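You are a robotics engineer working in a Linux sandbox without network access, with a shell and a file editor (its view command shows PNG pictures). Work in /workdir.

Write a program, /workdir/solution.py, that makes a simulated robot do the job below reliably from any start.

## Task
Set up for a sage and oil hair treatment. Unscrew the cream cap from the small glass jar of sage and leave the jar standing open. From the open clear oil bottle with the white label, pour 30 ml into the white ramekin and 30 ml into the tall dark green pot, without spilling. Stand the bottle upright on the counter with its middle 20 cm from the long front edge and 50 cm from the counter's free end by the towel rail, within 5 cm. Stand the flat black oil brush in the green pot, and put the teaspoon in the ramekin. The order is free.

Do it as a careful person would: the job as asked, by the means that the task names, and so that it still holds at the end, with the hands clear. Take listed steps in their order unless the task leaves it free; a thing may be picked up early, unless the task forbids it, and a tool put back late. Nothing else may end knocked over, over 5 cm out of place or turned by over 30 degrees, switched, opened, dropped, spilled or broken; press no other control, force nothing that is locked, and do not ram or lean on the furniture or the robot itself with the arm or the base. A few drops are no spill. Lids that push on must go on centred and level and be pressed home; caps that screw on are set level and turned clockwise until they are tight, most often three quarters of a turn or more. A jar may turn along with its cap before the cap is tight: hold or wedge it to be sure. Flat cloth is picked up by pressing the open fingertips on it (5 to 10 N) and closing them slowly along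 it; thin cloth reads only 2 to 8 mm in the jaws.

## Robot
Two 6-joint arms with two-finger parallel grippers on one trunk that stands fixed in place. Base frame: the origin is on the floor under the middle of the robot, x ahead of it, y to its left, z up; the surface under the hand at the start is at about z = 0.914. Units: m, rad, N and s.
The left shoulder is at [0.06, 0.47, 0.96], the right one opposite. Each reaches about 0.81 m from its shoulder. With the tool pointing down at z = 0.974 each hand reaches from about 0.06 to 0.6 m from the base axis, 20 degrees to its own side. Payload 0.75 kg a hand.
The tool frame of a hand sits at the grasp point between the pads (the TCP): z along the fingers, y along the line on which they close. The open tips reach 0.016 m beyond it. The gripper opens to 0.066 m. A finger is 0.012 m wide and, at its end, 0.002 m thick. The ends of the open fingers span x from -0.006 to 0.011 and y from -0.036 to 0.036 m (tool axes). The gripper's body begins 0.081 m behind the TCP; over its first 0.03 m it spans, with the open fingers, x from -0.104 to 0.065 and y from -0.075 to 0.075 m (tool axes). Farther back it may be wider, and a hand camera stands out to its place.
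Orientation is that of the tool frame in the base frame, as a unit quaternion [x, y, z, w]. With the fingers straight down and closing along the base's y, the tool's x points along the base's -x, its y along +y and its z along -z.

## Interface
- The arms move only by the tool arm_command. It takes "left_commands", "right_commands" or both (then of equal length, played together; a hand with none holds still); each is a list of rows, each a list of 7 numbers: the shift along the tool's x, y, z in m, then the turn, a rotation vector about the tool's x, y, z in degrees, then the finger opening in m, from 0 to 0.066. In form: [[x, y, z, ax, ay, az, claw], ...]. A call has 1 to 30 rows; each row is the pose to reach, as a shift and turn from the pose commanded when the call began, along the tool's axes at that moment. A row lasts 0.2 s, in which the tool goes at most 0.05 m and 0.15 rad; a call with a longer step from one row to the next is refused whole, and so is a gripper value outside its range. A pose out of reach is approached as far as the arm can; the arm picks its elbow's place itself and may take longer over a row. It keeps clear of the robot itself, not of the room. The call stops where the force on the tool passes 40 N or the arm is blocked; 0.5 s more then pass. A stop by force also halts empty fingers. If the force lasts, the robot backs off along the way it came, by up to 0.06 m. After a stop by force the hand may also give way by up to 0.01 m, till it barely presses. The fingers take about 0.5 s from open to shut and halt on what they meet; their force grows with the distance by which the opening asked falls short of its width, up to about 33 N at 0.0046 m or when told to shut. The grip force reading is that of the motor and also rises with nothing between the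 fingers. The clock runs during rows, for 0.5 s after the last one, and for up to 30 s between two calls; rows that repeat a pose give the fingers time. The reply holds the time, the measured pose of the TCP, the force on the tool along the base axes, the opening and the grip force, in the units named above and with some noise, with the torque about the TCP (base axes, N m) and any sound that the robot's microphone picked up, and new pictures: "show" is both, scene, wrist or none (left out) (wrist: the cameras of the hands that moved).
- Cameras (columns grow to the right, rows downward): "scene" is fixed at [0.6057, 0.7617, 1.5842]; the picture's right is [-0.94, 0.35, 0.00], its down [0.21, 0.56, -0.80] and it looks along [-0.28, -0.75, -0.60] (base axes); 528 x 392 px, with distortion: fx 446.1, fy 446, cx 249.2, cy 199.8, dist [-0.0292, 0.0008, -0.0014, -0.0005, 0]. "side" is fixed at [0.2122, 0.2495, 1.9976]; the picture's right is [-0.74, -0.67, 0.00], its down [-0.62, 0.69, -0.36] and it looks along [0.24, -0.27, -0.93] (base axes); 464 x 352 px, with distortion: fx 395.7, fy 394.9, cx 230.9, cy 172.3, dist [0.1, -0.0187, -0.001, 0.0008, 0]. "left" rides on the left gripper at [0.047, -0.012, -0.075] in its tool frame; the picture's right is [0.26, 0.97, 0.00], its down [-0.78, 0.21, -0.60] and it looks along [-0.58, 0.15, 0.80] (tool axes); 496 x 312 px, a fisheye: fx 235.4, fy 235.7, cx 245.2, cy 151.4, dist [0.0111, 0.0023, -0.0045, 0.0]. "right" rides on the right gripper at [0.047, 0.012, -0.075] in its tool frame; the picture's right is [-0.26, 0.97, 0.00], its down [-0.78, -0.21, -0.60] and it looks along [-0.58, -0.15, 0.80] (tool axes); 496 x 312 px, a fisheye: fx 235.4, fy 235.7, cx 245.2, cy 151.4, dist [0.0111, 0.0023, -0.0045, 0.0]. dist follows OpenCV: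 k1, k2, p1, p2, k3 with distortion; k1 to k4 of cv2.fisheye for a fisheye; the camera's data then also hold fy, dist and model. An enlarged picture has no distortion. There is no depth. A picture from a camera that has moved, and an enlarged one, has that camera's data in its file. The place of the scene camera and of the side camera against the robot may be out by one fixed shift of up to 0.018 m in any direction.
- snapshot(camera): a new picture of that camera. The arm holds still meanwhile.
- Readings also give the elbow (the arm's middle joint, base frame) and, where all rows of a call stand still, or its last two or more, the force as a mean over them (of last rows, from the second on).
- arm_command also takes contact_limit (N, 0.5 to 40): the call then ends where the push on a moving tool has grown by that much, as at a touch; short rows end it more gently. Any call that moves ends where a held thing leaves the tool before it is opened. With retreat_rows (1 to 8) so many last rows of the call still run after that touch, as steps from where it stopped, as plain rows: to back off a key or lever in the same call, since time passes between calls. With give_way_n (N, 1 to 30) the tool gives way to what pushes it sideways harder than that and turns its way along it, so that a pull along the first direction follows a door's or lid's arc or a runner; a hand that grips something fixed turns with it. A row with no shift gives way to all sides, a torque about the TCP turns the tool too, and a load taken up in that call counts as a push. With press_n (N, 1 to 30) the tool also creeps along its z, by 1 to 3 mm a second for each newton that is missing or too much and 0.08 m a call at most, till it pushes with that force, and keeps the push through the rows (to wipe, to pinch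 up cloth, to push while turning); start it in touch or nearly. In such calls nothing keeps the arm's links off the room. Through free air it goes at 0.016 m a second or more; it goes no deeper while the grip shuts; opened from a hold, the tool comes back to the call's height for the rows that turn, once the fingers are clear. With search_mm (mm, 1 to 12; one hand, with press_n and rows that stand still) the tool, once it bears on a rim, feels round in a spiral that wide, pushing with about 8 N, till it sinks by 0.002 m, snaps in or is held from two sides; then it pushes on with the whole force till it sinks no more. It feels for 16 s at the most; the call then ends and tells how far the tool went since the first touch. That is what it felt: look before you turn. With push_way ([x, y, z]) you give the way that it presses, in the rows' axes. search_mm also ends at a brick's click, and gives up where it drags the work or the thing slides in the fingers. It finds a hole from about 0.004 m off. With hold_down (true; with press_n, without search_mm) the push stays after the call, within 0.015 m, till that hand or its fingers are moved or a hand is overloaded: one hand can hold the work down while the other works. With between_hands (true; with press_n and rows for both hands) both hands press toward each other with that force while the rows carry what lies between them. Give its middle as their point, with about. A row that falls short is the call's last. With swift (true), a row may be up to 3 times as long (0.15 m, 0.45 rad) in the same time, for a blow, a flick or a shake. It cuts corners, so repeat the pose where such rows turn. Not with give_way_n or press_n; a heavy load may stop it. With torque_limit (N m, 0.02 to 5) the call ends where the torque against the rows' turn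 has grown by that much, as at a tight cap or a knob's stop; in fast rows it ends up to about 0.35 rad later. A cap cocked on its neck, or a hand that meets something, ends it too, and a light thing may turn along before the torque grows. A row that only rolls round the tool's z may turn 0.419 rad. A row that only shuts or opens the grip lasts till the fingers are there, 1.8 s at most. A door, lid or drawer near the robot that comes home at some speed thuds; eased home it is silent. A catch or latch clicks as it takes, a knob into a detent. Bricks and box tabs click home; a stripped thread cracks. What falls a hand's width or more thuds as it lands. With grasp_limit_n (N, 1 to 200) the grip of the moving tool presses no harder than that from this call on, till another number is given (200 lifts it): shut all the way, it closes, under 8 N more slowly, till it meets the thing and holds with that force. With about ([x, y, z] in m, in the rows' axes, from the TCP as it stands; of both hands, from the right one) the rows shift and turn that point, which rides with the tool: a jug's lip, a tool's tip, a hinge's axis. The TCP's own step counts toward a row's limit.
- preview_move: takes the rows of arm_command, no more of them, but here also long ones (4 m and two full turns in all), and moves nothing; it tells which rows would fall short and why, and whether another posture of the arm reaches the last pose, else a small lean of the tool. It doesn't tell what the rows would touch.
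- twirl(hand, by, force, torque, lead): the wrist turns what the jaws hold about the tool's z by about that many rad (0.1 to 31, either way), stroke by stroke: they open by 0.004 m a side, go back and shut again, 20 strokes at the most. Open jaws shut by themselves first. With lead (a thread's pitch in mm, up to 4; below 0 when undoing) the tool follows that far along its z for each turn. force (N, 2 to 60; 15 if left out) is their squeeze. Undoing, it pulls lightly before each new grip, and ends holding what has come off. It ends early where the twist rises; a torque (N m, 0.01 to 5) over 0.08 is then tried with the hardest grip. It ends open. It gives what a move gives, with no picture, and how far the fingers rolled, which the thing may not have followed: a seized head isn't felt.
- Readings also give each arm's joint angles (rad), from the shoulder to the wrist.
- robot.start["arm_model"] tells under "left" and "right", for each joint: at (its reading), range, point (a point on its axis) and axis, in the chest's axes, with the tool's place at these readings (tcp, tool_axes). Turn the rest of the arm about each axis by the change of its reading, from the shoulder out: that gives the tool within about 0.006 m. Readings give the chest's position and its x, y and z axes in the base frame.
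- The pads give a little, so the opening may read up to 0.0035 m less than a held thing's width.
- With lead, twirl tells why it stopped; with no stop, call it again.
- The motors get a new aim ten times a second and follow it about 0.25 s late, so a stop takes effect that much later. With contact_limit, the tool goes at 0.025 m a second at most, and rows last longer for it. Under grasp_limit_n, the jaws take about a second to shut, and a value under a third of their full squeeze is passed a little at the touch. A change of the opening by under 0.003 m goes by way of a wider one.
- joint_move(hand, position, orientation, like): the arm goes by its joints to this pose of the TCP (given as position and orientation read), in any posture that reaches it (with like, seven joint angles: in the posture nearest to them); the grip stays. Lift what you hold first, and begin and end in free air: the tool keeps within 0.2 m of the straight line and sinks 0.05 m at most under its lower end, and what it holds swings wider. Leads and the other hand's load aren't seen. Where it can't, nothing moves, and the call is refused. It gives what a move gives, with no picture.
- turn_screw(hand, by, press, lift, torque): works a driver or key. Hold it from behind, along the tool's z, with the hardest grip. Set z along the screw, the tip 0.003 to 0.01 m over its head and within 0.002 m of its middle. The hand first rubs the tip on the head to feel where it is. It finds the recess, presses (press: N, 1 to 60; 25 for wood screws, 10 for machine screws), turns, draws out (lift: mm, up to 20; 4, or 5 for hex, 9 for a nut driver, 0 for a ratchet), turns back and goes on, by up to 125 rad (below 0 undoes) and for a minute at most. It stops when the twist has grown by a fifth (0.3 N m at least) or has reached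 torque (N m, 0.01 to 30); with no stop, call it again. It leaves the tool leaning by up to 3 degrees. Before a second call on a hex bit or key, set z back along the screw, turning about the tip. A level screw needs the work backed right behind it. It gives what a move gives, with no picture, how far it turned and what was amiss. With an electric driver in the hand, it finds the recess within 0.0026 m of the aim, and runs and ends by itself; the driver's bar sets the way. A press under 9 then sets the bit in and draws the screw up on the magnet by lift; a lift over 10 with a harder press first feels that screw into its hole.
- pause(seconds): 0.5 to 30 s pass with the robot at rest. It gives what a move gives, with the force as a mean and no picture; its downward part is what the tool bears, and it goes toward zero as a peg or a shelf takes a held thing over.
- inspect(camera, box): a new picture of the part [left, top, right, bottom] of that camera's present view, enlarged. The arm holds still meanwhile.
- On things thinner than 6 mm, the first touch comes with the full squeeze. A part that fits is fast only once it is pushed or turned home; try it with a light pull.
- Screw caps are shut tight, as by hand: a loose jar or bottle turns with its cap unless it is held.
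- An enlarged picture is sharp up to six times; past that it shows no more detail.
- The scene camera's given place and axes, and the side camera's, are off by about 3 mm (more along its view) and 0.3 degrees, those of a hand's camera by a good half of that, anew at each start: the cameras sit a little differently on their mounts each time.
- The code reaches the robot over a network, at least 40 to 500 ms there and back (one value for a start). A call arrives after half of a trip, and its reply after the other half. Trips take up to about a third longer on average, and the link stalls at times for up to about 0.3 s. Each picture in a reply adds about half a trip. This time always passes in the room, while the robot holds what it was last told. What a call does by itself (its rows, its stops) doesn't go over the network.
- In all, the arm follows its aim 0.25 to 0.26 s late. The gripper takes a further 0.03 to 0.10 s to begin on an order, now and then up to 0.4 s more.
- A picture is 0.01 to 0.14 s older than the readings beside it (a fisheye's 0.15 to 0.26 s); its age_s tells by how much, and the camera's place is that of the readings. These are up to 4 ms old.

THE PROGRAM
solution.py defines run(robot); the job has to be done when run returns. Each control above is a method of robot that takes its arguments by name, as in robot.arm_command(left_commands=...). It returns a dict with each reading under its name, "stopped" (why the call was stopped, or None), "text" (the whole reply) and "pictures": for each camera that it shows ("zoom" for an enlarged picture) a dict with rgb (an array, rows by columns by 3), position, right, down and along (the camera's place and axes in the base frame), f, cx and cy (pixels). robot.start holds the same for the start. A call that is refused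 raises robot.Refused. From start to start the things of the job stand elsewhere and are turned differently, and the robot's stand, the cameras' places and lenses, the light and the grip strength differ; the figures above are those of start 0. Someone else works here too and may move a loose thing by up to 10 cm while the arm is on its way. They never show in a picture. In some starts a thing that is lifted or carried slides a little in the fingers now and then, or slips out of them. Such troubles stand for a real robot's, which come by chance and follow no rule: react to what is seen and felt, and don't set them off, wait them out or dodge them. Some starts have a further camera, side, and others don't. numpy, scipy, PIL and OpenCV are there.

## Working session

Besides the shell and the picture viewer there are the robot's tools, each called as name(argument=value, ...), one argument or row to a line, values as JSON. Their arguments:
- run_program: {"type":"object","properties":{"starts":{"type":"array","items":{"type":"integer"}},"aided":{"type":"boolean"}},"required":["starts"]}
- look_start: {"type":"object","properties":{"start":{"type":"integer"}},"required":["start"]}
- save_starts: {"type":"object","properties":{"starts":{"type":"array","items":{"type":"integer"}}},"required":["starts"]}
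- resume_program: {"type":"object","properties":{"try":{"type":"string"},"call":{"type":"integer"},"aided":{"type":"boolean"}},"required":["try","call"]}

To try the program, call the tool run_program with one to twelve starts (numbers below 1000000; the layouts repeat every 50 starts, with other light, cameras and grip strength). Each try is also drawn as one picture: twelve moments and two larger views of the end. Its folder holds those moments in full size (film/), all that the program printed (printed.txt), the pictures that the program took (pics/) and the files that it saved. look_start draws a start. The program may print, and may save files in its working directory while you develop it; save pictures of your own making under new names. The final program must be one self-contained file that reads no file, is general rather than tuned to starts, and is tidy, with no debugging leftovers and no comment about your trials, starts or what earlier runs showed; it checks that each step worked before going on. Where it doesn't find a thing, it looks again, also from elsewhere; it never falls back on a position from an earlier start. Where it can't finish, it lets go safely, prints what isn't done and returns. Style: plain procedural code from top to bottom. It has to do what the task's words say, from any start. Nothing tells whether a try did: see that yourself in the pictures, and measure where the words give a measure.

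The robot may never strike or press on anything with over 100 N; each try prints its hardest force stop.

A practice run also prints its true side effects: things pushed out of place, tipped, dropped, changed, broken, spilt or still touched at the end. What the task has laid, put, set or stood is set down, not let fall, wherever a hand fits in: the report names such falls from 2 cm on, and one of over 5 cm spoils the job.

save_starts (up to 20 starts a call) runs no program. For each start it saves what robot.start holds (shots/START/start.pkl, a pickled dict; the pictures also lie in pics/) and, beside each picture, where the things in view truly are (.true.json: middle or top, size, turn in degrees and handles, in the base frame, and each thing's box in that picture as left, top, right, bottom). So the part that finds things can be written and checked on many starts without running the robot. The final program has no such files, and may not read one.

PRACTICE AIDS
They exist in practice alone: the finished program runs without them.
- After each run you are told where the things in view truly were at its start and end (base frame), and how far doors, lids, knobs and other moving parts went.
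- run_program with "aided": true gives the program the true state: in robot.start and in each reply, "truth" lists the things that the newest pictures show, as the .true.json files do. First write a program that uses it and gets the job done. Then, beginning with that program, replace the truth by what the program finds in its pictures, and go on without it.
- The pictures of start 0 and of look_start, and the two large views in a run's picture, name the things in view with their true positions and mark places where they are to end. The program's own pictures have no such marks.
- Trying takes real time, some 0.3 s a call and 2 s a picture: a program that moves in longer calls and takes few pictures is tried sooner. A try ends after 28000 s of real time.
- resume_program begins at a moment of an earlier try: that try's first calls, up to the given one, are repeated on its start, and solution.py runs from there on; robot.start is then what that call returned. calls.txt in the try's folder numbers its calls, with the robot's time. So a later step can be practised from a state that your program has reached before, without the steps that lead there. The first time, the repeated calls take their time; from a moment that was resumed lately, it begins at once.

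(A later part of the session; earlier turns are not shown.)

run_program(
  starts=[604,541,531,432,411,398,616,535],
  aided=true,
)

```text
start 604: the program ran to its end; ended at 621 s after 437 calls; force stops 0; side effects: none; picture: runs/032_start604/film.png
truly, at the start (base frame, m): sage jar middle [0.377, -0.299, 0.961], turned -143.0 degrees; coconut oil bottle middle [0.455, -0.175, 0.984], turned 130.0 degrees; oil dish middle [0.432, 0.026, 0.937], turned 87.0 degrees; brush pot middle [0.462, 0.188, 0.964], turned 85.0 degrees; counter front top [0.385, -0.4, 0.914], turned -180.0 degrees; oil brush middle [0.327, 0.282, 0.918], turned 1.0 degrees; teaspoon middle [0.302, -0.07, 0.921], turned 141.0 degrees; spice jar lid middle [0.377, -0.299, 1.005], turned -143.0 degrees; hair lock middle [0.71, -0.461, 1.213]; hair lock middle [0.71, -0.472, 1.214]; hair lock middle [0.71, -0.45, 1.213]; hair lock middle [0.71, -0.439, 1.208]; hair lock middle [0.71, -0.483, 1.218]; hair lock middle [0.71, -0.493, 1.222]; hair lock middle [0.71, -0.428, 1.212]; hair lock middle [0.71, -0.417, 1.217]
truly, at the end (base frame, m): sage jar middle [0.376, -0.298, 0.961], turned -143.0 degrees; coconut oil bottle middle [0.448, -0.126, 0.984], turned 117.0 degrees; oil dish middle [0.432, 0.026, 0.937], turned 87.0 degrees; brush pot middle [0.462, 0.188, 0.964], turned 85.0 degrees; counter front top [0.385, -0.4, 0.914], turned -180.0 degrees; oil brush middle [0.465, 0.165, 1.013], turned 98.0 degrees; teaspoon middle [0.464, 0.017, 0.956], turned 161.0 degrees; spice jar lid middle [0.482, -0.242, 0.922], turned 162.0 degrees
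truly, parts that move: pink clip lever turns from 0 (shut) to 34 (open) degrees: -0 at the start, -0 to -0 on the way, -0 at the end; black clip lever turns from 0 (shut) to 34 (open) degrees: -0 at the start, -0 to -0 on the way, -0 at the end; teal clip lever turns from 0 (shut) to 34 (open) degrees: -0 at the start, -0 to -0 on the way, -0 at the end; brown claw clip wing turns from 0 (shut) to 58 (open) degrees: -0 at the start, -0 to -0 on the way, -0 at the end; curling iron clamp turns from 0 (shut) to 24 (open) degrees: -0 at the start, -0 to -0 on the way, -0 at the end; curling iron dial turns from 0 (shut) to 240 (open) degrees: 0 at the start, 0 to 0 on the way, 0 at the end; top end chest drawer slides from 0 (shut) to 455 (open) mm: 0 at the start, 0 to 0 on the way, 0 at the end; second end chest drawer slides from 0 (shut) to 455 (open) mm: 0 at the start, 0 to 0 on the way, 0 at the end
Poured, by the level in the bottle: 28.5 ml into the ramekin, 29.3 ml into the pot.
All done.

start 541: the program ran to its end; ended at 998 s after 592 calls; force stops 2, the hardest at 40 N; side effects: none; picture: runs/032_start541/film.png
truly, at the start (base frame, m): sage jar middle [0.472, -0.358, 0.961], turned 58.0 degrees; coconut oil bottle middle [0.511, -0.2, 0.984], turned 103.0 degrees; oil dish middle [0.53, -0.084, 0.937], turned -60.0 degrees; brush pot middle [0.415, 0.077, 0.964], turned 93.0 degrees; counter front top [0.435, -0.5, 0.914], turned 180.0 degrees; oil brush middle [0.44, 0.172, 0.918], turned 163.0 degrees; teaspoon middle [0.368, -0.132, 0.921], turned 115.0 degrees; spice jar lid middle [0.472, -0.358, 1.005], turned 58.0 degrees
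truly, at the end (base frame, m): sage jar middle [0.472, -0.359, 0.961], turned 99.0 degrees; coconut oil bottle middle [0.496, -0.223, 0.984], turned 33.0 degrees; oil dish middle [0.53, -0.084, 0.937], turned -60.0 degrees; brush pot middle [0.415, 0.077, 0.964], turned 93.0 degrees; counter front top [0.435, -0.5, 0.914], turned 180.0 degrees; oil brush middle [0.437, 0.084, 1.013], turned -163.0 degrees; teaspoon middle [0.535, -0.047, 0.958], turned -100.0 degrees; spice jar lid middle [0.36, -0.312, 0.922], turned 34.0 degrees
truly, parts that move: black clip lever turns from 0 (shut) to 34 (open) degrees: -0 at the start, -0 to -0 on the way, -0 at the end; pink clip lever turns from 0 (shut) to 34 (open) degrees: -0 at the start, -0 to -0 on the way, -0 at the end; teal clip lever turns from 0 (shut) to 34 (open) degrees: -0 at the start, -0 to -0 on the way, -0 at the end; brown claw clip wing turns from 0 (shut) to 58 (open) degrees: -0 at the start, -0 to -0 on the way, -0 at the end; curling iron clamp turns from 0 (shut) to 24 (open) degrees: -0 at the start, -0 to -0 on the way, -0 at the end; top end chest drawer slides from 0 (shut) to 455 (open) mm: 0 at the start, 0 to 0 on the way, 0 at the end; second end chest drawer slides from 0 (shut) to 455 (open) mm: 0 at the start, 0 to 0 on the way, 0 at the end; curling iron dial turns from 0 (shut) to 240 (open) degrees: 0 at the start, 0 to 0 on the way, 0 at the end
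While trying to pour 30 ml into the pot: the bottle has shifted in the fingers.
While trying to put the jar back: the open jar slipped out of the fingers.
Poured, by the level in the bottle: 32.4 ml into the ramekin, 29.6 ml into the pot.
All done.

start 531: the program ran to its end; ended at 772 s after 519 calls; force stops 1, the hardest at 40 N; side effects: none; picture: runs/032_start531/film.png
truly, at the start (base frame, m): sage jar middle [0.576, -0.236, 0.961], turned 119.0 degrees; coconut oil bottle middle [0.599, -0.022, 0.984], turned -151.0 degrees; oil dish middle [0.64, 0.104, 0.937], turned 21.0 degrees; brush pot middle [0.644, 0.22, 0.964], turned 175.0 degrees; counter front top [0.535, -0.35, 0.914], turned -180.0 degrees; oil brush middle [0.597, 0.311, 0.918], turned -13.0 degrees; teaspoon middle [0.53, 0.166, 0.921], turned -96.0 degrees; spice jar lid middle [0.576, -0.236, 1.005], turned 119.0 degrees
truly, at the end (base frame, m): sage jar middle [0.578, -0.238, 0.961], turned 119.0 degrees; coconut oil bottle middle [0.585, -0.078, 0.984], turned 116.0 degrees; oil dish middle [0.64, 0.104, 0.937], turned 21.0 degrees; brush pot middle [0.644, 0.22, 0.964], turned 175.0 degrees; counter front top [0.535, -0.35, 0.914], turned -180.0 degrees; oil brush middle [0.661, 0.204, 1.013], turned 138.0 degrees; teaspoon middle [0.608, 0.106, 0.956], turned -28.0 degrees; spice jar lid middle [0.458, -0.252, 0.922], turned 47.0 degrees
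truly, parts that move: pink clip lever turns from 0 (shut) to 34 (open) degrees: -0 at the start, -0 to -0 on the way, -0 at the end; black clip lever turns from 0 (shut) to 34 (open) degrees: -0 at the start, -0 to -0 on the way, -0 at the end; teal clip lever turns from 0 (shut) to 34 (open) degrees: -0 at the start, -0 to -0 on the way, -0 at the end; brown claw clip wing turns from 0 (shut) to 58 (open) degrees: -0 at the start, -0 to -0 on the way, -0 at the end; top end chest drawer slides from 0 (shut) to 455 (open) mm: 0 at the start, 0 to 0 on the way, 0 at the end; curling iron clamp turns from 0 (shut) to 24 (open) degrees: -0 at the start, -0 to -0 on the way, -0 at the end; curling iron dial turns from 0 (shut) to 240 (open) degrees: 0 at the start, 0 to 0 on the way, 0 at the end
Poured, by the level in the bottle: 32.8 ml into the ramekin, 28.8 ml into the pot.
All done.

start 432: the program ran to its end; ended at 1039 s after 654 calls; force stops 0; side effects: none; picture: runs/032_start432/film.png
truly, at the start (base frame, m): sage jar middle [0.555, -0.303, 0.961], turned 172.0 degrees; coconut oil bottle middle [0.601, -0.09, 0.984], turned -1.0 degrees; oil dish middle [0.489, -0.009, 0.937], turned 38.0 degrees; brush pot middle [0.593, 0.125, 0.964], turned -12.0 degrees; counter front top [0.535, -0.45, 0.914], turned -180.0 degrees; oil brush middle [0.569, 0.23, 0.918], turned 160.0 degrees; teaspoon middle [0.477, -0.154, 0.921], turned -54.0 degrees; spice jar lid middle [0.555, -0.303, 1.005], turned 172.0 degrees
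truly, at the end (base frame, m): sage jar middle [0.553, -0.304, 0.961], turned -180.0 degrees; coconut oil bottle middle [0.6, -0.173, 0.984], turned -47.0 degrees; oil dish middle [0.489, -0.009, 0.937], turned 38.0 degrees; brush pot middle [0.593, 0.125, 0.964], turned -12.0 degrees; counter front top [0.535, -0.45, 0.914], turned -180.0 degrees; oil brush middle [0.601, 0.103, 1.013], turned 109.0 degrees; teaspoon middle [0.485, 0.025, 0.957], turned -81.0 degrees; spice jar lid middle [0.451, -0.322, 0.922], turned 134.0 degrees
truly, parts that move: black clip lever turns from 0 (shut) to 34 (open) degrees: -0 at the start, -0 to -0 on the way, -0 at the end; pink clip lever turns from 0 (shut) to 34 (open) degrees: -0 at the start, -0 to -0 on the way, -0 at the end; teal clip lever turns from 0 (shut) to 34 (open) degrees: -0 at the start, -0 to -0 on the way, -0 at the end; top end chest drawer slides from 0 (shut) to 455 (open) mm: 0 at the start, 0 to 0 on the way, 0 at the end; curling iron clamp turns from 0 (shut) to 24 (open) degrees: -0 at the start, -0 to -0 on the way, -0 at the end; second end chest drawer slides from 0 (shut) to 455 (open) mm: 0 at the start, 0 to 0 on the way, 0 at the end; curling iron dial turns from 0 (shut) to 240 (open) degrees: 0 at the start, 0 to 0 on the way, 0 at the end; brown claw clip wing turns from 0 (shut) to 58 (open) degrees: -0 at the start, -0 to -0 on the way, -0 at the end
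While trying to stand the bottle at its place: the bottle has been moved.
Poured, by the level in the bottle: 29.0 ml into the ramekin, 28.9 ml into the pot.
All done.

start 411: the program ran to its end; ended at 1018 s after 746 calls; force stops 0; side effects: none; picture: runs/032_start411/film.png
truly, at the start (base frame, m): sage jar middle [0.504, -0.2, 0.961], turned 10.0 degrees; coconut oil bottle middle [0.614, -0.163, 0.984], turned -62.0 degrees; oil dish middle [0.494, 0.078, 0.937], turned 87.0 degrees; brush pot middle [0.613, -0.026, 0.964], turned 14.0 degrees; counter front top [0.535, -0.45, 0.914], turned -180.0 degrees; oil brush middle [0.617, 0.223, 0.918], turned -21.0 degrees; teaspoon middle [0.472, -0.062, 0.921], turned 56.0 degrees; spice jar lid middle [0.504, -0.2, 1.005], turned 10.0 degrees
truly, at the end (base frame, m): sage jar middle [0.507, -0.2, 0.961], turned 10.0 degrees; coconut oil bottle middle [0.606, -0.173, 0.984], turned -110.0 degrees; oil dish middle [0.494, 0.078, 0.937], turned 87.0 degrees; brush pot middle [0.613, -0.026, 0.964], turned 14.0 degrees; counter front top [0.535, -0.45, 0.914], turned -180.0 degrees; oil brush middle [0.608, -0.003, 1.013], turned -78.0 degrees; teaspoon middle [0.511, 0.051, 0.956], turned 112.0 degrees; spice jar lid middle [0.457, -0.261, 0.922], turned -30.0 degrees
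truly, parts that move: black clip lever turns from 0 (shut) to 34 (open) degrees: -0 at the start, -0 to -0 on the way, -0 at the end; pink clip lever turns from 0 (shut) to 34 (open) degrees: -0 at the start, -0 to -0 on the way, -0 at the end; teal clip lever turns from 0 (shut) to 34 (open) degrees: -0 at the start, -0 to -0 on the way, -0 at the end; top end chest drawer slides from 0 (shut) to 455 (open) mm: 0 at the start, 0 to 0 on the way, 0 at the end; curling iron clamp turns from 0 (shut) to 24 (open) degrees: -0 at the start, -0 to -0 on the way, -0 at the end; brown claw clip wing turns from 0 (shut) to 58 (open) degrees: -0 at the start, -0 to -0 on the way, -0 at the end; second end chest drawer slides from 0 (shut) to 455 (open) mm: 0 at the start, 0 to 0 on the way, 0 at the end; curling iron dial turns from 0 (shut) to 240 (open) degrees: 0 at the start, 0 to 0 on the way, 0 at the end
While trying to unscrew the jar's cap: the right hand has no room or reach.
While trying to unscrew the jar's cap: the right hand has no room or reach.
While trying to unscrew the jar's cap: the right hand has no room or reach.
While trying to unscrew the jar's cap: the right hand has no room or reach.
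Poured, by the level in the bottle: 34.4 ml into the ramekin, 29.7 ml into the pot.
All done.

start 398: the program ran to its end; ended at 714 s after 491 calls; force stops 0; side effects: none; picture: runs/032_start398/film.png
truly, at the start (base frame, m): sage jar middle [0.495, -0.253, 0.961], turned -52.0 degrees; coconut oil bottle middle [0.549, -0.045, 0.984], turned -61.0 degrees; oil dish middle [0.57, 0.05, 0.937], turned 180.0 degrees; brush pot middle [0.541, 0.168, 0.964], turned 62.0 degrees; counter front top [0.485, -0.4, 0.914], turned -180.0 degrees; oil brush middle [0.398, 0.244, 0.918], turned 62.0 degrees; teaspoon middle [0.426, -0.006, 0.921], turned 79.0 degrees; spice jar lid middle [0.495, -0.253, 1.005], turned -52.0 degrees
truly, at the end (base frame, m): sage jar middle [0.497, -0.252, 0.961], turned -62.0 degrees; coconut oil bottle middle [0.537, -0.109, 0.984], turned -41.0 degrees; oil dish middle [0.57, 0.05, 0.937], turned 180.0 degrees; brush pot middle [0.54, 0.168, 0.964], turned 60.0 degrees; counter front top [0.485, -0.4, 0.914], turned -180.0 degrees; oil brush middle [0.542, 0.145, 1.013], turned 96.0 degrees; teaspoon middle [0.601, 0.041, 0.956], turned 160.0 degrees; spice jar lid middle [0.409, -0.272, 0.922], turned -101.0 degrees
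truly, parts that move: pink clip lever turns from 0 (shut) to 34 (open) degrees: -0 at the start, -0 to -0 on the way, -0 at the end; black clip lever turns from 0 (shut) to 34 (open) degrees: -0 at the start, -0 to -0 on the way, -0 at the end; teal clip lever turns from 0 (shut) to 34 (open) degrees: -0 at the start, -0 to -0 on the way, -0 at the end; brown claw clip wing turns from 0 (shut) to 58 (open) degrees: -0 at the start, -0 to -0 on the way, -0 at the end; top end chest drawer slides from 0 (shut) to 455 (open) mm: 0 at the start, 0 to 0 on the way, 0 at the end; curling iron clamp turns from 0 (shut) to 24 (open) degrees: -0 at the start, -0 to -0 on the way, -0 at the end; curling iron dial turns from 0 (shut) to 240 (open) degrees: 0 at the start, 0 to 0 on the way, 0 at the end
Poured, by the level in the bottle: 28.7 ml into the ramekin, 31.3 ml into the pot.
All done.

start 616: the program ran to its end; ended at 828 s after 590 calls; force stops 1, the hardest at 40 N; side effects: none; picture: runs/032_start616/film.png
truly, at the start (base frame, m): sage jar middle [0.531, -0.333, 0.961], turned 112.0 degrees; coconut oil bottle middle [0.482, -0.151, 0.984], turned -102.0 degrees; oil dish middle [0.547, -0.045, 0.937], turned -112.0 degrees; brush pot middle [0.472, 0.118, 0.964], turned 93.0 degrees; counter front top [0.435, -0.45, 0.914], turned -180.0 degrees; oil brush middle [0.554, 0.194, 0.918], turned 89.0 degrees; teaspoon middle [0.331, 0.056, 0.921], turned -88.0 degrees; spice jar lid middle [0.531, -0.333, 1.005], turned 112.0 degrees
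truly, at the end (base frame, m): sage jar middle [0.534, -0.331, 0.961], turned 122.0 degrees; coconut oil bottle middle [0.497, -0.169, 0.984], turned 161.0 degrees; oil dish middle [0.547, -0.045, 0.937], turned -112.0 degrees; brush pot middle [0.472, 0.118, 0.964], turned 93.0 degrees; counter front top [0.435, -0.45, 0.914], turned -180.0 degrees; oil brush middle [0.466, 0.096, 1.013], turned 76.0 degrees; teaspoon middle [0.513, -0.056, 0.957], turned 11.0 degrees; spice jar lid middle [0.357, -0.264, 0.922], turned 87.0 degrees
truly, parts that move: black clip lever turns from 0 (shut) to 34 (open) degrees: -0 at the start, -0 to -0 on the way, -0 at the end; pink clip lever turns from 0 (shut) to 34 (open) degrees: -0 at the start, -0 to -0 on the way, -0 at the end; teal clip lever turns from 0 (shut) to 34 (open) degrees: -0 at the start, -0 to -0 on the way, -0 at the end; brown claw clip wing turns from 0 (shut) to 58 (open) degrees: -0 at the start, -0 to -0 on the way, -0 at the end; curling iron clamp turns from 0 (shut) to 24 (open) degrees: -0 at the start, -0 to -0 on the way, -0 at the end; second end chest drawer slides from 0 (shut) to 455 (open) mm: 0 at the start, 0 to 0 on the way, 0 at the end; top end chest drawer slides from 0 (shut) to 455 (open) mm: 0 at the start, 0 to 0 on the way, 0 at the end; curling iron dial turns from 0 (shut) to 240 (open) degrees: 0 at the start, 0 to 0 on the way, 0 at the end
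While trying to put the teaspoon in the ramekin: the spoon slipped out of the fingers.
While trying to stand the brush in the pot: the brush slipped out of the fingers.
Poured, by the level in the bottle: 29.6 ml into the ramekin, 32.5 ml into the pot.
All done.

start 535: the program ran to its end; ended at 844 s after 481 calls; force stops 0; side effects: none; picture: runs/032_start535/film.png
truly, at the start (base frame, m): sage jar middle [0.452, -0.283, 0.961], turned -94.0 degrees; coconut oil bottle middle [0.559, -0.142, 0.984], turned -67.0 degrees; oil dish middle [0.532, -0.049, 0.937], turned 87.0 degrees; brush pot middle [0.524, 0.078, 0.964], turned -6.0 degrees; counter front top [0.485, -0.5, 0.914], turned 180.0 degrees; oil brush middle [0.55, 0.193, 0.918], turned -9.0 degrees; teaspoon middle [0.389, -0.096, 0.921], turned -114.0 degrees; spice jar lid middle [0.452, -0.283, 1.005], turned -94.0 degrees
truly, at the end (base frame, m): sage jar middle [0.453, -0.283, 0.961], turned -83.0 degrees; coconut oil bottle middle [0.548, -0.234, 0.984], turned 102.0 degrees; oil dish middle [0.532, -0.049, 0.937], turned 87.0 degrees; brush pot middle [0.524, 0.078, 0.964], turned -6.0 degrees; counter front top [0.485, -0.5, 0.914], turned 180.0 degrees; oil brush middle [0.522, 0.055, 1.013], turned 84.0 degrees; teaspoon middle [0.551, -0.024, 0.956], turned -117.0 degrees; spice jar lid middle [0.501, -0.348, 0.922], turned -141.0 degrees
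truly, parts that move: black clip lever turns from 0 (shut) to 34 (open) degrees: -0 at the start, -0 to -0 on the way, -0 at the end; pink clip lever turns from 0 (shut) to 34 (open) degrees: -0 at the start, -0 to -0 on the way, -0 at the end; teal clip lever turns from 0 (shut) to 34 (open) degrees: -0 at the start, -0 to -0 on the way, -0 at the end; top end chest drawer slides from 0 (shut) to 455 (open) mm: 0 at the start, 0 to 0 on the way, 0 at the end; curling iron clamp turns from 0 (shut) to 24 (open) degrees: -0 at the start, -0 to -0 on the way, -0 at the end; brown claw clip wing turns from 0 (shut) to 58 (open) degrees: -0 at the start, -0 to -0 on the way, -0 at the end; curling iron dial turns from 0 (shut) to 240 (open) degrees: 0 at the start, 0 to 0 on the way, 0 at the end
Poured, by the level in the bottle: 29.5 ml into the ramekin, 28.7 ml into the pot.
All done.
```

```bash
cd /workdir; grep -E "LEVEL|TIP|POURED|=====|in_hand.*bottle|fingers|PRINT|REPLY" runs/032_start411/trace.txt | cut -c1-170 | sed -n 1,75p
```

```text
[0 p-1 t0] ===== survey the counter
[36 p19 t74] ===== pour 30 ml into the pot
[49 p23 t96] fingers right 0 0.0436 z 0.0485 F [-14.3  -3.9   2.2]
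[52 p24 t99] in_hand right bottle d[1.5, -0.2, 10.0] r[-0.2, -0.6, -3.6] gap 0.0436 true[-4, 8, 5] yaw0 tilt1/1
[57 p27 t110] in_hand right bottle d[0.1, 0.2, -2.6] r[-0.1, -0.2, -0.4] gap 0.0436 true[-1, 3, 4] yaw0 tilt0/1
[71 p29 t124] fingers right 0.066 0.0654 z 0.0494 F [ 1.4 -0.8  1. ]
[82 p33 t141] fingers right 0 0.0431 z 0.0492 F [-9.9 -1.5  3.5]
[85 p34 t144] in_hand right bottle d[2.4, 1.2, 5.8] r[0.1, -0.7, -0.8] gap 0.0431 true[-2, 6, 6] yaw5 tilt0/0
[90 p37 t152] in_hand right bottle d[0.0, -0.0, -1.6] r[-0.0, -0.3, -0.1] gap 0.0431 true[-3, 6, 5] yaw5 tilt1/0
[95 p40 t158] in_hand right bottle d[0.3, 0.5, 1.0] r[-0.1, -0.3, 0.1] gap 0.0431 true[-3, 5, 4] yaw4 tilt0/1
[95 p40 t158] LEVEL 0.0788 0.0632 0.0938 window 68.7
[98 p41 t161] in_hand right bottle d[-0.4, -0.2, 0.8] r[-0.1, 0.4, -0.4] gap 0.0431 true[-3, 4, 5] yaw4 tilt11/12
[104 p43 t174] TIP right 18.6 84.56 84.40 2.5 miss 2.71 [ 41.3  40.8  60.2 -88.   43.1  96.2]
[108 p44 t179] in_hand right bottle d[0.6, 0.0, -0.5] r[0.1, -0.4, 0.3] gap 0.0431 true[-3, 6, 5] yaw5 tilt1/1
[108 p44 t179] LEVEL 0.0669 0.0583 0.0757 window 68.7
[108 p44 t179] POURED pot want 18.6 got 19.4 sum 19.4 left 101.1 e 0.06
[115 p45 t185] in_hand right bottle d[0.0, 0.0, 0.0] r[-0.0, 0.0, -0.0] gap 0.0431 true[-3, 6, 6] yaw5 tilt11/12
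[121 p47 t198] TIP right 6.95 85.18 85.05 2.7 miss 0.868 [ 41.2  41.3  61.3 -87.3  43.6  96. ]
[125 p48 t203] in_hand right bottle d[-0.0, -0.0, 0.0] r[-0.0, 0.0, -0.0] gap 0.0431 true[-3, 6, 5] yaw5 tilt1/0
[125 p48 t203] LEVEL 0.0626 0.0542 0.0681 window 68.7
[125 p48 t203] POURED pot want 7.0 got 7.0 sum 26.4 left 94.1 e 0.06
[131 p49 t208] in_hand right bottle d[0.0, -0.0, 0.0] r[0.0, -0.0, 0.0] gap 0.0431 true[-3, 6, 4] yaw5 tilt11/12
[137 p51 t220] TIP right 2.75 85.24 85.24 2 miss 1.28 [ 41.2  41.   61.2 -87.5  43.1  95.1]
[141 p52 t225] in_hand right bottle d[-0.0, -0.0, -0.0] r[-0.0, -0.0, -0.0] gap 0.0431 true[-3, 6, 5] yaw5 tilt1/0
[141 p52 t225] LEVEL 0.0606 0.0536 0.0638 window 68.7
[141 p52 t225] POURED pot want 2.7 got 3.3 sum 29.7 left 90.8 e 0.14
[141 p52 t225] ===== pour 30 ml into the ramekin
[145 p55 t230] in_hand right bottle d[-0.0, 0.0, -0.0] r[0.0, -0.0, -0.0] gap 0.0431 true[-5, 3, 4] yaw5 tilt0/1
[150 p58 t236] in_hand right bottle d[0.0, 0.0, -0.0] r[-0.0, 0.0, -0.0] gap 0.0431 true[-4, 3, 4] yaw5 tilt0/1
[150 p58 t236] LEVEL 0.0603 0.0569 0.0642 window 68.7
[157 p59 t242] in_hand right bottle d[-0.0, -0.0, -0.0] r[0.0, -0.0, 0.0] gap 0.0431 true[-4, 3, 5] yaw5 tilt11/12
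[163 p61 t254] TIP right 18.6 88.71 88.63 2.2 miss 1.73 [ 60.1  46.9  56.5 -84.5  68.1 100.1]
[167 p62 t259] in_hand right bottle d[-0.0, -0.0, -0.0] r[-0.0, 0.0, 0.0] gap 0.0432 true[-4, 4, 5] yaw4 tilt1/2
[167 p62 t259] LEVEL 0.0503 0.0403 0.0571 window 68.7
[167 p62 t259] POURED ramekin want 18.6 got 16.3 sum 16.3 left 74.0 e -0.02
[170 p63 t262] in_hand right bottle d[0.0, 0.0, -0.0] r[-0.0, 0.0, -0.0] gap 0.0432 true[-5, 3, 6] yaw5 tilt11/12
[176 p65 t273] TIP right 8.82 89.49 89.75 1.2 miss 1.28 [ 60.1  47.7  57.5 -84.8  68.3 100. ]
[180 p66 t278] in_hand right bottle d[1.4, 0.6, -2.2] r[-0.4, 1.5, 0.0] gap 0.0426 true[-5, 4, 5] yaw4 tilt2/4
[180 p66 t278] LEVEL 0.0463 0.0375 0.0509 window 68.6
[180 p66 t278] POURED ramekin want 8.8 got 6.5 sum 22.8 left 67.5 e -0.28
[184 p67 t282] in_hand right bottle d[-0.7, 0.1, -1.4] r[-0.1, 0.6, -0.1] gap 0.0426 true[-5, 3, 4] yaw4 tilt13/14
[190 p69 t298] TIP right 4.92 89.89 89.48 5.6 miss 8.29 [ 60.1  47.7  57.2 -84.1  68.  100.1]
[194 p70 t303] in_hand right bottle d[-0.0, -0.2, 1.4] r[-0.1, 0.1, -0.1] gap 0.0426 true[-5, 4, 5] yaw5 tilt3/4
[194 p70 t303] LEVEL 0.0436 0.035 0.0476 window 68.4
[194 p70 t303] POURED ramekin want 4.9 got 4.5 sum 27.3 left 63.0 e -0.34
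[197 p71 t305] in_hand right bottle d[-0.3, -0.1, -0.5] r[-0.0, 0.1, 0.1] gap 0.0426 true[-5, 3, 4] yaw4 tilt14/15
[203 p73 t323] TIP right 2.24 89.93 89.58 7.6 miss 9.05 [ 60.1  47.5  57.7 -85.1  68.4 100.6]
[207 p74 t328] in_hand right bottle d[1.6, 1.2, -2.6] r[0.2, 1.2, 4.5] gap 0.0424 true[-5, 3, 4] yaw5 tilt4/5
[207 p74 t328] LEVEL 0.0392 0.034 0.0448 window 72.7
[207 p74 t328] POURED ramekin want 2.2 got 7.1 sum 34.4 left 55.9 e 0.20
[207 p74 t328] ===== stand the bottle at its place
[213 p77 t339] in_hand right bottle d[-0.4, 0.2, -1.1] r[0.1, 0.5, -0.2] gap 0.0424 true[-4, 8, 4] yaw5 tilt0/1
[229 p79 t353] fingers right 0.066 0.0659 z 0.0549 F [8.3 1.1 0.6]
[235 p81 t365] ===== put the teaspoon in the ramekin
[258 p85 t396] fingers right 0 0.0073 z 0.0188 F [1.7 1.9 7.7]
[278 p91 t418] fingers right 0.03 0.0304 z 0.0697 F [1.3 1.4 0.3]
[283 p93 t427] ===== unscrew the jar's cap
[302 p97 t448] fingers right 0 0.0433 z 0.0936 F [-8.  -5.1 -0.7]
[332 p106 t477] fingers right 0.066 0.0661 z 0.0929 F [ 0.1  0.1 -0.6]
[353 p110 t504] fingers left 0 0.0366 z 0.0404 F [-8.1 17.9  6.9]
[355 p112 t504] PRINT While trying to unscrew the jar's cap: the right hand has no room or reach.
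[356 p112 t505] fingers left 0.0616 0.0617 z 0.0408 F [-6.8 16.7  3.5]
[373 p116 t535] fingers right 0 0.0429 z 0.094 F [-10.3  -8.8   0.2]
[392 p122 t553] fingers right 0.066 0.0661 z 0.094 F [1.1 0.3 1. ]
[409 p126 t576] fingers left 0 0.0367 z 0.0395 F [-6.7 14.5  4.1]
[411 p128 t576] PRINT While trying to unscrew the jar's cap: the right hand has no room or reach.
[412 p128 t578] fingers left 0.0617 0.0612 z 0.0379 F [-3.1  5.2  3.7]
[450 p138 t644] fingers left 0 0.0362 z 0.0368 F [-1.9  3.   5. ]
[452 p140 t644] PRINT While trying to unscrew the jar's cap: the right hand has no room or reach.
[453 p140 t646] fingers left 0.0612 0.0614 z 0.0358 F [-1.5  3.1  4.6]
[470 p144 t672] fingers right 0 0.0429 z 0.0932 F [ -8.9 -10.2  -0.2]
[497 p150 t698] fingers right 0.066 0.0658 z 0.0929 F [ 0.6 -0.3  0.8]
[518 p154 t724] fingers left 0 0.0365 z 0.0412 F [-6.3 14.7  2.8]
[520 p156 t724] PRINT While trying to unscrew the jar's cap: the right hand has no room or reach.
[521 p156 t726] fingers left 0.0615 0.0616 z 0.0405 F [-2.4  6.2  2.1]
```

```bash
cd /workdir && sed -n '/===== unscrew/,/===== put the jar back/p' runs/032_start411/trace.txt | grep -v "   fit \|  reg \| roll " | cut -c1-200 | head -90; sed -n '/the jar$/,/^def take_cap_off/p' src/g_task.py; grep -h REPLY runs/032*/trace.txt | cut -c1-140
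```

```text
[283 p93 t427] ===== unscrew the jar's cap
[288 p96 t432] look_at jar right d[0.2, -0.8, 0.0] r[0.0, 0.0, 0.0] true[-3, 4, 0] yaw-10 tilt0/0
[288 p96 t432] reach right [[32, -1, 100, -2, 42, 3], [31, 8, 93, -2, 40, 3]]
[297 p97 t440] look_at jar right d[1.8, 0.2, 0.0] r[0.0, 0.0, 0.0] true[-1, 4, 0] yaw-10 tilt0/0
[301 p97 t446]  glide right True [-1.1  1.4  0.1]
[302 p97 t448] fingers right 0 0.0433 z 0.0936 F [-8.  -5.1 -0.7]
[305 p98 t451] in_hand right jar d[-0.0, 0.0, 0.0] r[0.0, 0.0, -0.0] gap 0.0433 true[-2, 6, 0] yaw-10 tilt0/0
[311 p101 t456] in_hand right jar d[-0.0, 0.0, 0.0] r[0.0, 0.0, -0.0] gap 0.0433 true[-4, 6, 0] yaw-10 tilt0/0
[316 p104 t460] in_hand right jar d[-0.0, 0.0, 0.0] r[0.0, 0.0, -0.0] gap 0.0433 true[-4, 6, 0] yaw-9 tilt1/1
[318 p106 t460] reach right [[44, 8, 93, 1, 40, -1], [44, 10, 97, 1, 34, -1]]
[332 p106 t477] fingers right 0.066 0.0661 z 0.0929 F [ 0.1  0.1 -0.6]
[339 p109 t488] look_at jar left d[0.6, -0.9, 0.0] r[0.0, 0.0, 0.0] true[-1, 7, 0] yaw-11 tilt0/0
[339 p109 t488] reach left [[-76, 42, 88, -62, -64, 40], [-70, 47, 71, -64, -55, 50]]
[348 p110 t497] look_at jar left d[0.7, -1.1, 0.0] r[0.0, 0.0, 0.0] true[0, 6, 0] yaw-11 tilt0/0
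[352 p110 t502]  glide left True [-1.   0.9  1.4]
[353 p110 t504] fingers left 0 0.0366 z 0.0404 F [-8.1 17.9  6.9]
[355 p112 t504] PRINT While trying to unscrew the jar's cap: the right hand has no room or reach.
[356 p112 t505] fingers left 0.0616 0.0617 z 0.0408 F [-6.8 16.7  3.5]
[366 p115 t525] look_at jar right d[-2.6, -2.1, 0.0] r[0.0, 0.0, 0.0] true[-2, 5, 0] yaw-11 tilt0/0
[366 p115 t525] reach right [[43, -1, 100, 2, 42, -2], [43, 8, 93, 1, 40, -1]]
[370 p116 t529] look_at jar right d[-1.1, 0.0, 0.0] r[0.0, 0.0, 0.0] true[-3, 5, 0] yaw-11 tilt0/0
[372 p116 t533]  glide right True [-0.3  0.3  0.8]
[373 p116 t535] fingers right 0 0.0429 z 0.094 F [-10.3  -8.8   0.2]
[376 p117 t538] in_hand right jar d[-0.0, -0.0, 0.0] r[0.0, 0.0, -0.0] gap 0.0429 true[-4, 6, 0] yaw-11 tilt0/1
[380 p120 t541] in_hand right jar d[-0.0, -0.0, 0.0] r[0.0, 0.0, -0.0] gap 0.0429 true[-3, 6, 0] yaw-11 tilt0/0
[382 p122 t541] reach right [[44, 8, 93, 1, 40, -1], [44, 10, 97, 1, 34, -1]]
[392 p122 t553] fingers right 0.066 0.0661 z 0.094 F [1.1 0.3 1. ]
[400 p125 t566] look_at jar left d[2.2, -1.5, 0.0] r[0.0, 0.0, 0.0] true[2, 7, 0] yaw-11 tilt0/0
[400 p125 t566] reach left [[-75, 42, 88, -62, -64, 40], [-70, 47, 71, -64, -54, 50]]
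[405 p126 t570] look_at jar left d[-3.6, 1.3, 0.0] r[0.0, 0.0, 0.0] true[-1, 7, 0] yaw-11 tilt0/0
[408 p126 t575]  glide left True [-1.1 -0.5 -0.5]
[409 p126 t576] fingers left 0 0.0367 z 0.0395 F [-6.7 14.5  4.1]
[411 p128 t576] PRINT While trying to unscrew the jar's cap: the right hand has no room or reach.
[412 p128 t578] fingers left 0.0617 0.0612 z 0.0379 F [-3.1  5.2  3.7]
[430 p134 t619] LOOK AGAIN MOVED ['pot d[-1.0, -0.6, 0.0] r[0.0, 0.0, 0.0]true[-6, 7, 0] yaw-14 tilt0/0', 'ramekin d[-0.6, -0.5, 0.0] r[0.0, 0.0, 0.0]true[-8, 6, 0] yaw-87 tilt0/0', 'brush d[-0.8, 0.4
[436 p137 t629] look_at jar left d[5.7, 2.2, 0.0] r[0.0, 0.0, 0.0] true[1, 8, 0] yaw-11 tilt0/0
[436 p137 t629] reach left [[-78, 45, 81, -69, -68, 46], [-71, 49, 66, -70, -59, 55]]
[445 p138 t637] look_at jar left d[0.0, 0.0, 0.0] r[0.0, 0.0, 0.0] true[1, 8, 0] yaw-11 tilt0/0
[449 p138 t642]  glide left True [ 2.2  1.2 -2.1]
[450 p138 t644] fingers left 0 0.0362 z 0.0368 F [-1.9  3.   5. ]
[452 p140 t644] PRINT While trying to unscrew the jar's cap: the right hand has no room or reach.
[453 p140 t646] fingers left 0.0612 0.0614 z 0.0358 F [-1.5  3.1  4.6]
[460 p143 t660] look_at jar right d[-2.0, -0.2, 0.0] r[0.0, 0.0, 0.0] true[-2, 6, 0] yaw-11 tilt0/0
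[460 p143 t660] reach right [[44, -1, 100, 1, 42, -1], [44, 9, 93, 1, 40, -1]]
[465 p144 t665] look_at jar right d[-2.0, -1.5, 0.0] r[0.0, 0.0, 0.0] true[-3, 4, 0] yaw-11 tilt0/0
[469 p144 t670]  glide right True [-0.6 -1.5 -0.6]
[470 p144 t672] fingers right 0 0.0429 z 0.0932 F [ -8.9 -10.2  -0.2]
[473 p145 t674] in_hand right jar d[-0.0, 0.0, 0.0] r[0.0, -0.0, -0.0] gap 0.0429 true[-3, 6, 1] yaw-11 tilt0/1
[477 p148 t678] in_hand right jar d[-0.0, 0.0, 0.0] r[0.0, -0.0, -0.0] gap 0.0429 true[-3, 6, 1] yaw-11 tilt0/1
[479 p150 t678] reach right [[44, 8, 93, 1, 40, -1], [44, 10, 97, 1, 34, -1]]
[497 p150 t698] fingers right 0.066 0.0658 z 0.0929 F [ 0.6 -0.3  0.8]
[504 p153 t709] look_at jar left d[0.2, 1.7, 0.0] r[0.0, 0.0, -0.0] true[1, 9, 0] yaw-11 tilt0/0
[504 p153 t709] reach left [[-76, 42, 88, -62, -65, 40], [-70, 46, 72, -64, -55, 49]]
[513 p154 t717] look_at jar left d[-1.7, -1.2, 0.0] r[0.0, 0.0, -0.0] true[-1, 8, 0] yaw-11 tilt0/0
[517 p154 t723]  glide left True [-2.3 -1.   0.9]
[518 p154 t724] fingers left 0 0.0365 z 0.0412 F [-6.3 14.7  2.8]
[520 p156 t724] PRINT While trying to unscrew the jar's cap: the right hand has no room or reach.
[521 p156 t726] fingers left 0.0615 0.0616 z 0.0405 F [-2.4  6.2  2.1]
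[539 p162 t767] LOOK AGAIN MOVED ['pot d[0.5, -0.6, 0.0] r[0.0, 0.0, 0.0]true[-6, 6, 0] yaw-14 tilt0/0', 'ramekin d[0.9, -0.5, 0.0] r[0.0, 0.0, 0.0]true[-7, 6, 0] yaw-87 tilt0/0', 'brush d[0.4, 0.3, 0
[544 p165 t776] look_at jar left d[6.8, 0.4, 0.0] r[0.0, 0.0, -0.0] true[2, 7, 0] yaw-11 tilt0/0
[544 p165 t776] reach left [[-76, 43, 86, -62, -64, 41], [-70, 47, 70, -65, -55, 51]]
[550 p166 t782] look_at jar left d[0.0, -0.0, 0.0] r[0.0, 0.0, -0.0] true[2, 7, 0] yaw-11 tilt0/0
[554 p166 t788]  glide left True [-0.3  1.5 -0. ]
[555 p166 t789] fingers left 0 0.0361 z 0.0397 F [-4.2  6.8  3.3]
[559 p169 t794] look_at jar right d[-6.6, -0.4, 0.0] r[0.0, 0.0, -0.0] true[-5, 4, 0] yaw-11 tilt0/0
[559 p169 t794] reach right [[44, 38, 34, 1, 109, -16], [44, 37, 38, 1, 106, -16]]
[569 p170 t802] look_at jar right d[-0.1, -0.2, 0.0] r[0.0, 0.0, -0.0] true[-5, 4, 0] yaw-11 tilt0/0
[574 p170 t808]  glide right True [0.6 0.3 2.5]
[575 p170 t810] fingers right 0 0.0442 z 0.105 F [15.4 15.6  1.8]
[576 p170 t812] fingers right 0.066 0.0661 z 0.105 F [-4.7 -3.8 -2.7]
[582 p170 t827] fingers right 0 0.0435 z 0.0983 F [2.9 2.6 6.6]
[585 p170 t843]  glide right True [ 0.5  1.2 -0.3]
[586 p170 t844]  glide left True [-0.3  0.   1.2]
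[587 p170 t846]  glide right True [0.3 0.3 0.8]
[588 p170 t847] fingers left 0.066 0.066 z 0.039 F [  3.9 -10.6  -3. ]
[597 p175 t862] in_hand right cap d[0.0, 0.0, 0.0] r[0.0, 0.0, 0.0] gap 0.0439 true[-5, 4, -4] yaw-149 tilt0/0
[599 p177 t862] reach right [[27, 19, 83, 1, 79, -152], [27, 21, 86, 1, 74, -152]]
[614 p177 t878] fingers right 0.066 0.0657 z 0.0186 F [-4.1 -2.1 -1.3]
[619 p179 t888] check_place cap d[-3.2, -0.8, 0.0] r[0.0, 0.0, 0.0] true[-3, 5, 0] yaw-150 tilt0/0
[619 p179 t888] ===== put the jar back
[740 p220 t1015] ===== unscrew the jar's cap
[742 p222 t1015] check_place cap d[0.7, -4.2, 0.0] r[0.0, 0.0, 0.0] true[-4, 9, 0] yaw-150 tilt0/0
[742 p222 t1015] ===== put the jar back
# ---------------------------------------------------------------- the jar

JAR_HOLDS = shift(0, 0, 0.04) @ aim(np.arange(72) * np.pi / 36, 0) @ shift(0, 0, 0.004)
CAP_GRASPS = shift(0, 0, 0.101) @ aim(CIRCLE, np.pi / 2)
CAP_WAY_IN = shift(0, 0, np.array([-0.04, 0.0]))


def rate_workplace(poses):
    """The cost of holding the jar level from beyond the counter's edge with the left hand, and of turning its cap."""
    return (rate_grasps("left", "jar", poses, JAR_HOLDS)[0].min(-1)
            + rate_grasps("right", "jar", poses, CAP_GRASPS, CAP_WAY_IN)[0].min(-1))


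def unscrew():
    """The right hand turns the cap stroke by stroke and tries to lift it, until it comes and the jar stays."""
    def rise():
        return tool_pose("right")[2, 3] - tool_pose("left")[2, 3]

    seat, hold = (S.place["jar"] @ CAP_GRASPS[0])[:3, 3], tool_pose("left")
    for _ in range(4):
        fingers("right", OPEN)
        roll_to("right", HIGHEST[5] - rad(7), 40)
        back = -tool_pose("right")[:2, 0]
        glide("right", shift(seat) @ aim(np.arctan2(back[1], back[0]), np.pi / 2), step=0.004, rounds=3)
        if fingers("right", 0) < WIDTH["cap"] - 0.008:
            raise GiveUp("the fingers missed the cap")
        roll_to("right", LOWEST[5] + rad(7), 30)
        before = rise()
        glide("right", shift(0, 0, 0.025) @ tool_pose("right"), step=0.002, rounds=0)
        if rise() - before > 0.016 and S.reply["right_finger_gap"] > WIDTH["cap"] - 0.008:
            glide("left", hold, step=0.003, tolerance=0.003, rounds=1)
            return
    raise GiveUp("the cap does not come off")


def take_cap_off():
[244 p74 t399] REPLY arm_command stopped in row 1 (left hand): the force on the tool passed its limit at 40 N (the readings are from after t
[361 p127 t615] REPLY arm_command stopped in row 1 (right hand): the force on the tool passed its limit at 40 N (the readings are from after
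[371 p130 t637] REPLY arm_command stopped in row 1 (right hand): the force on the tool passed its limit at 40 N (the readings are from after
[503 p169 t864] REPLY arm_command stopped in row 10 (right hand): the held thing left the tool; the commanded pose is now the measured one
[255 p93 t395] REPLY arm_command stopped in row 4 (right hand): the force on the tool passed its limit at 40 N (the readings are from after 
[275 p99 t419] REPLY arm_command right hand out of reach, approached as far as the arm can: row 10 (row 10: the arm can't take that pose fro
[276 p99 t421] REPLY arm_command right hand out of reach, approached as far as the arm can: row 4 (row 4: the arm can't take that pose from 
[302 p108 t462] REPLY arm_command stopped in row 14 (right hand): the held thing left the tool; the commanded pose is now the measured one
[519 p177 t753] REPLY arm_command stopped in row 10 (left hand): the held thing left the tool; the commanded pose is now the measured one
```

```bash
cd /workdir; ls; ls runs | tail -20; wc -l src/*.py; cat dev/mk.sh
```

```text
__pycache__
dev
pics
runs
shots
solution.py
src
start0
v
030_start611
030_start616
030_start617
030_start618
030_start619
030_start620
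030_start621
030_start622
031_start604
031_start609
031_start616
031_start619
032_start398
032_start411
032_start432
032_start531
032_start535
032_start541
032_start604
032_start616
   312 src/a_geom.py
   167 src/b_move.py
   238 src/c_see.py
   329 src/d_find.py
   180 src/e_oil.py
   282 src/f_look.py
   594 src/g_task.py
  2102 total
#!/bin/bash
# mk.sh [extra dev file]: debug build;  mk.sh final: the plain program
cd /workdir
if [ "$1" = final ]; then cat src/[a-y]_*.py > solution.py; else cat src/[a-y]_*.py dev/dbg.py ${1:+dev/$1.py} > solution.py; fi
python3 -m py_compile solution.py; python3 -m pyflakes solution.py 2>/dev/null | head; date
```

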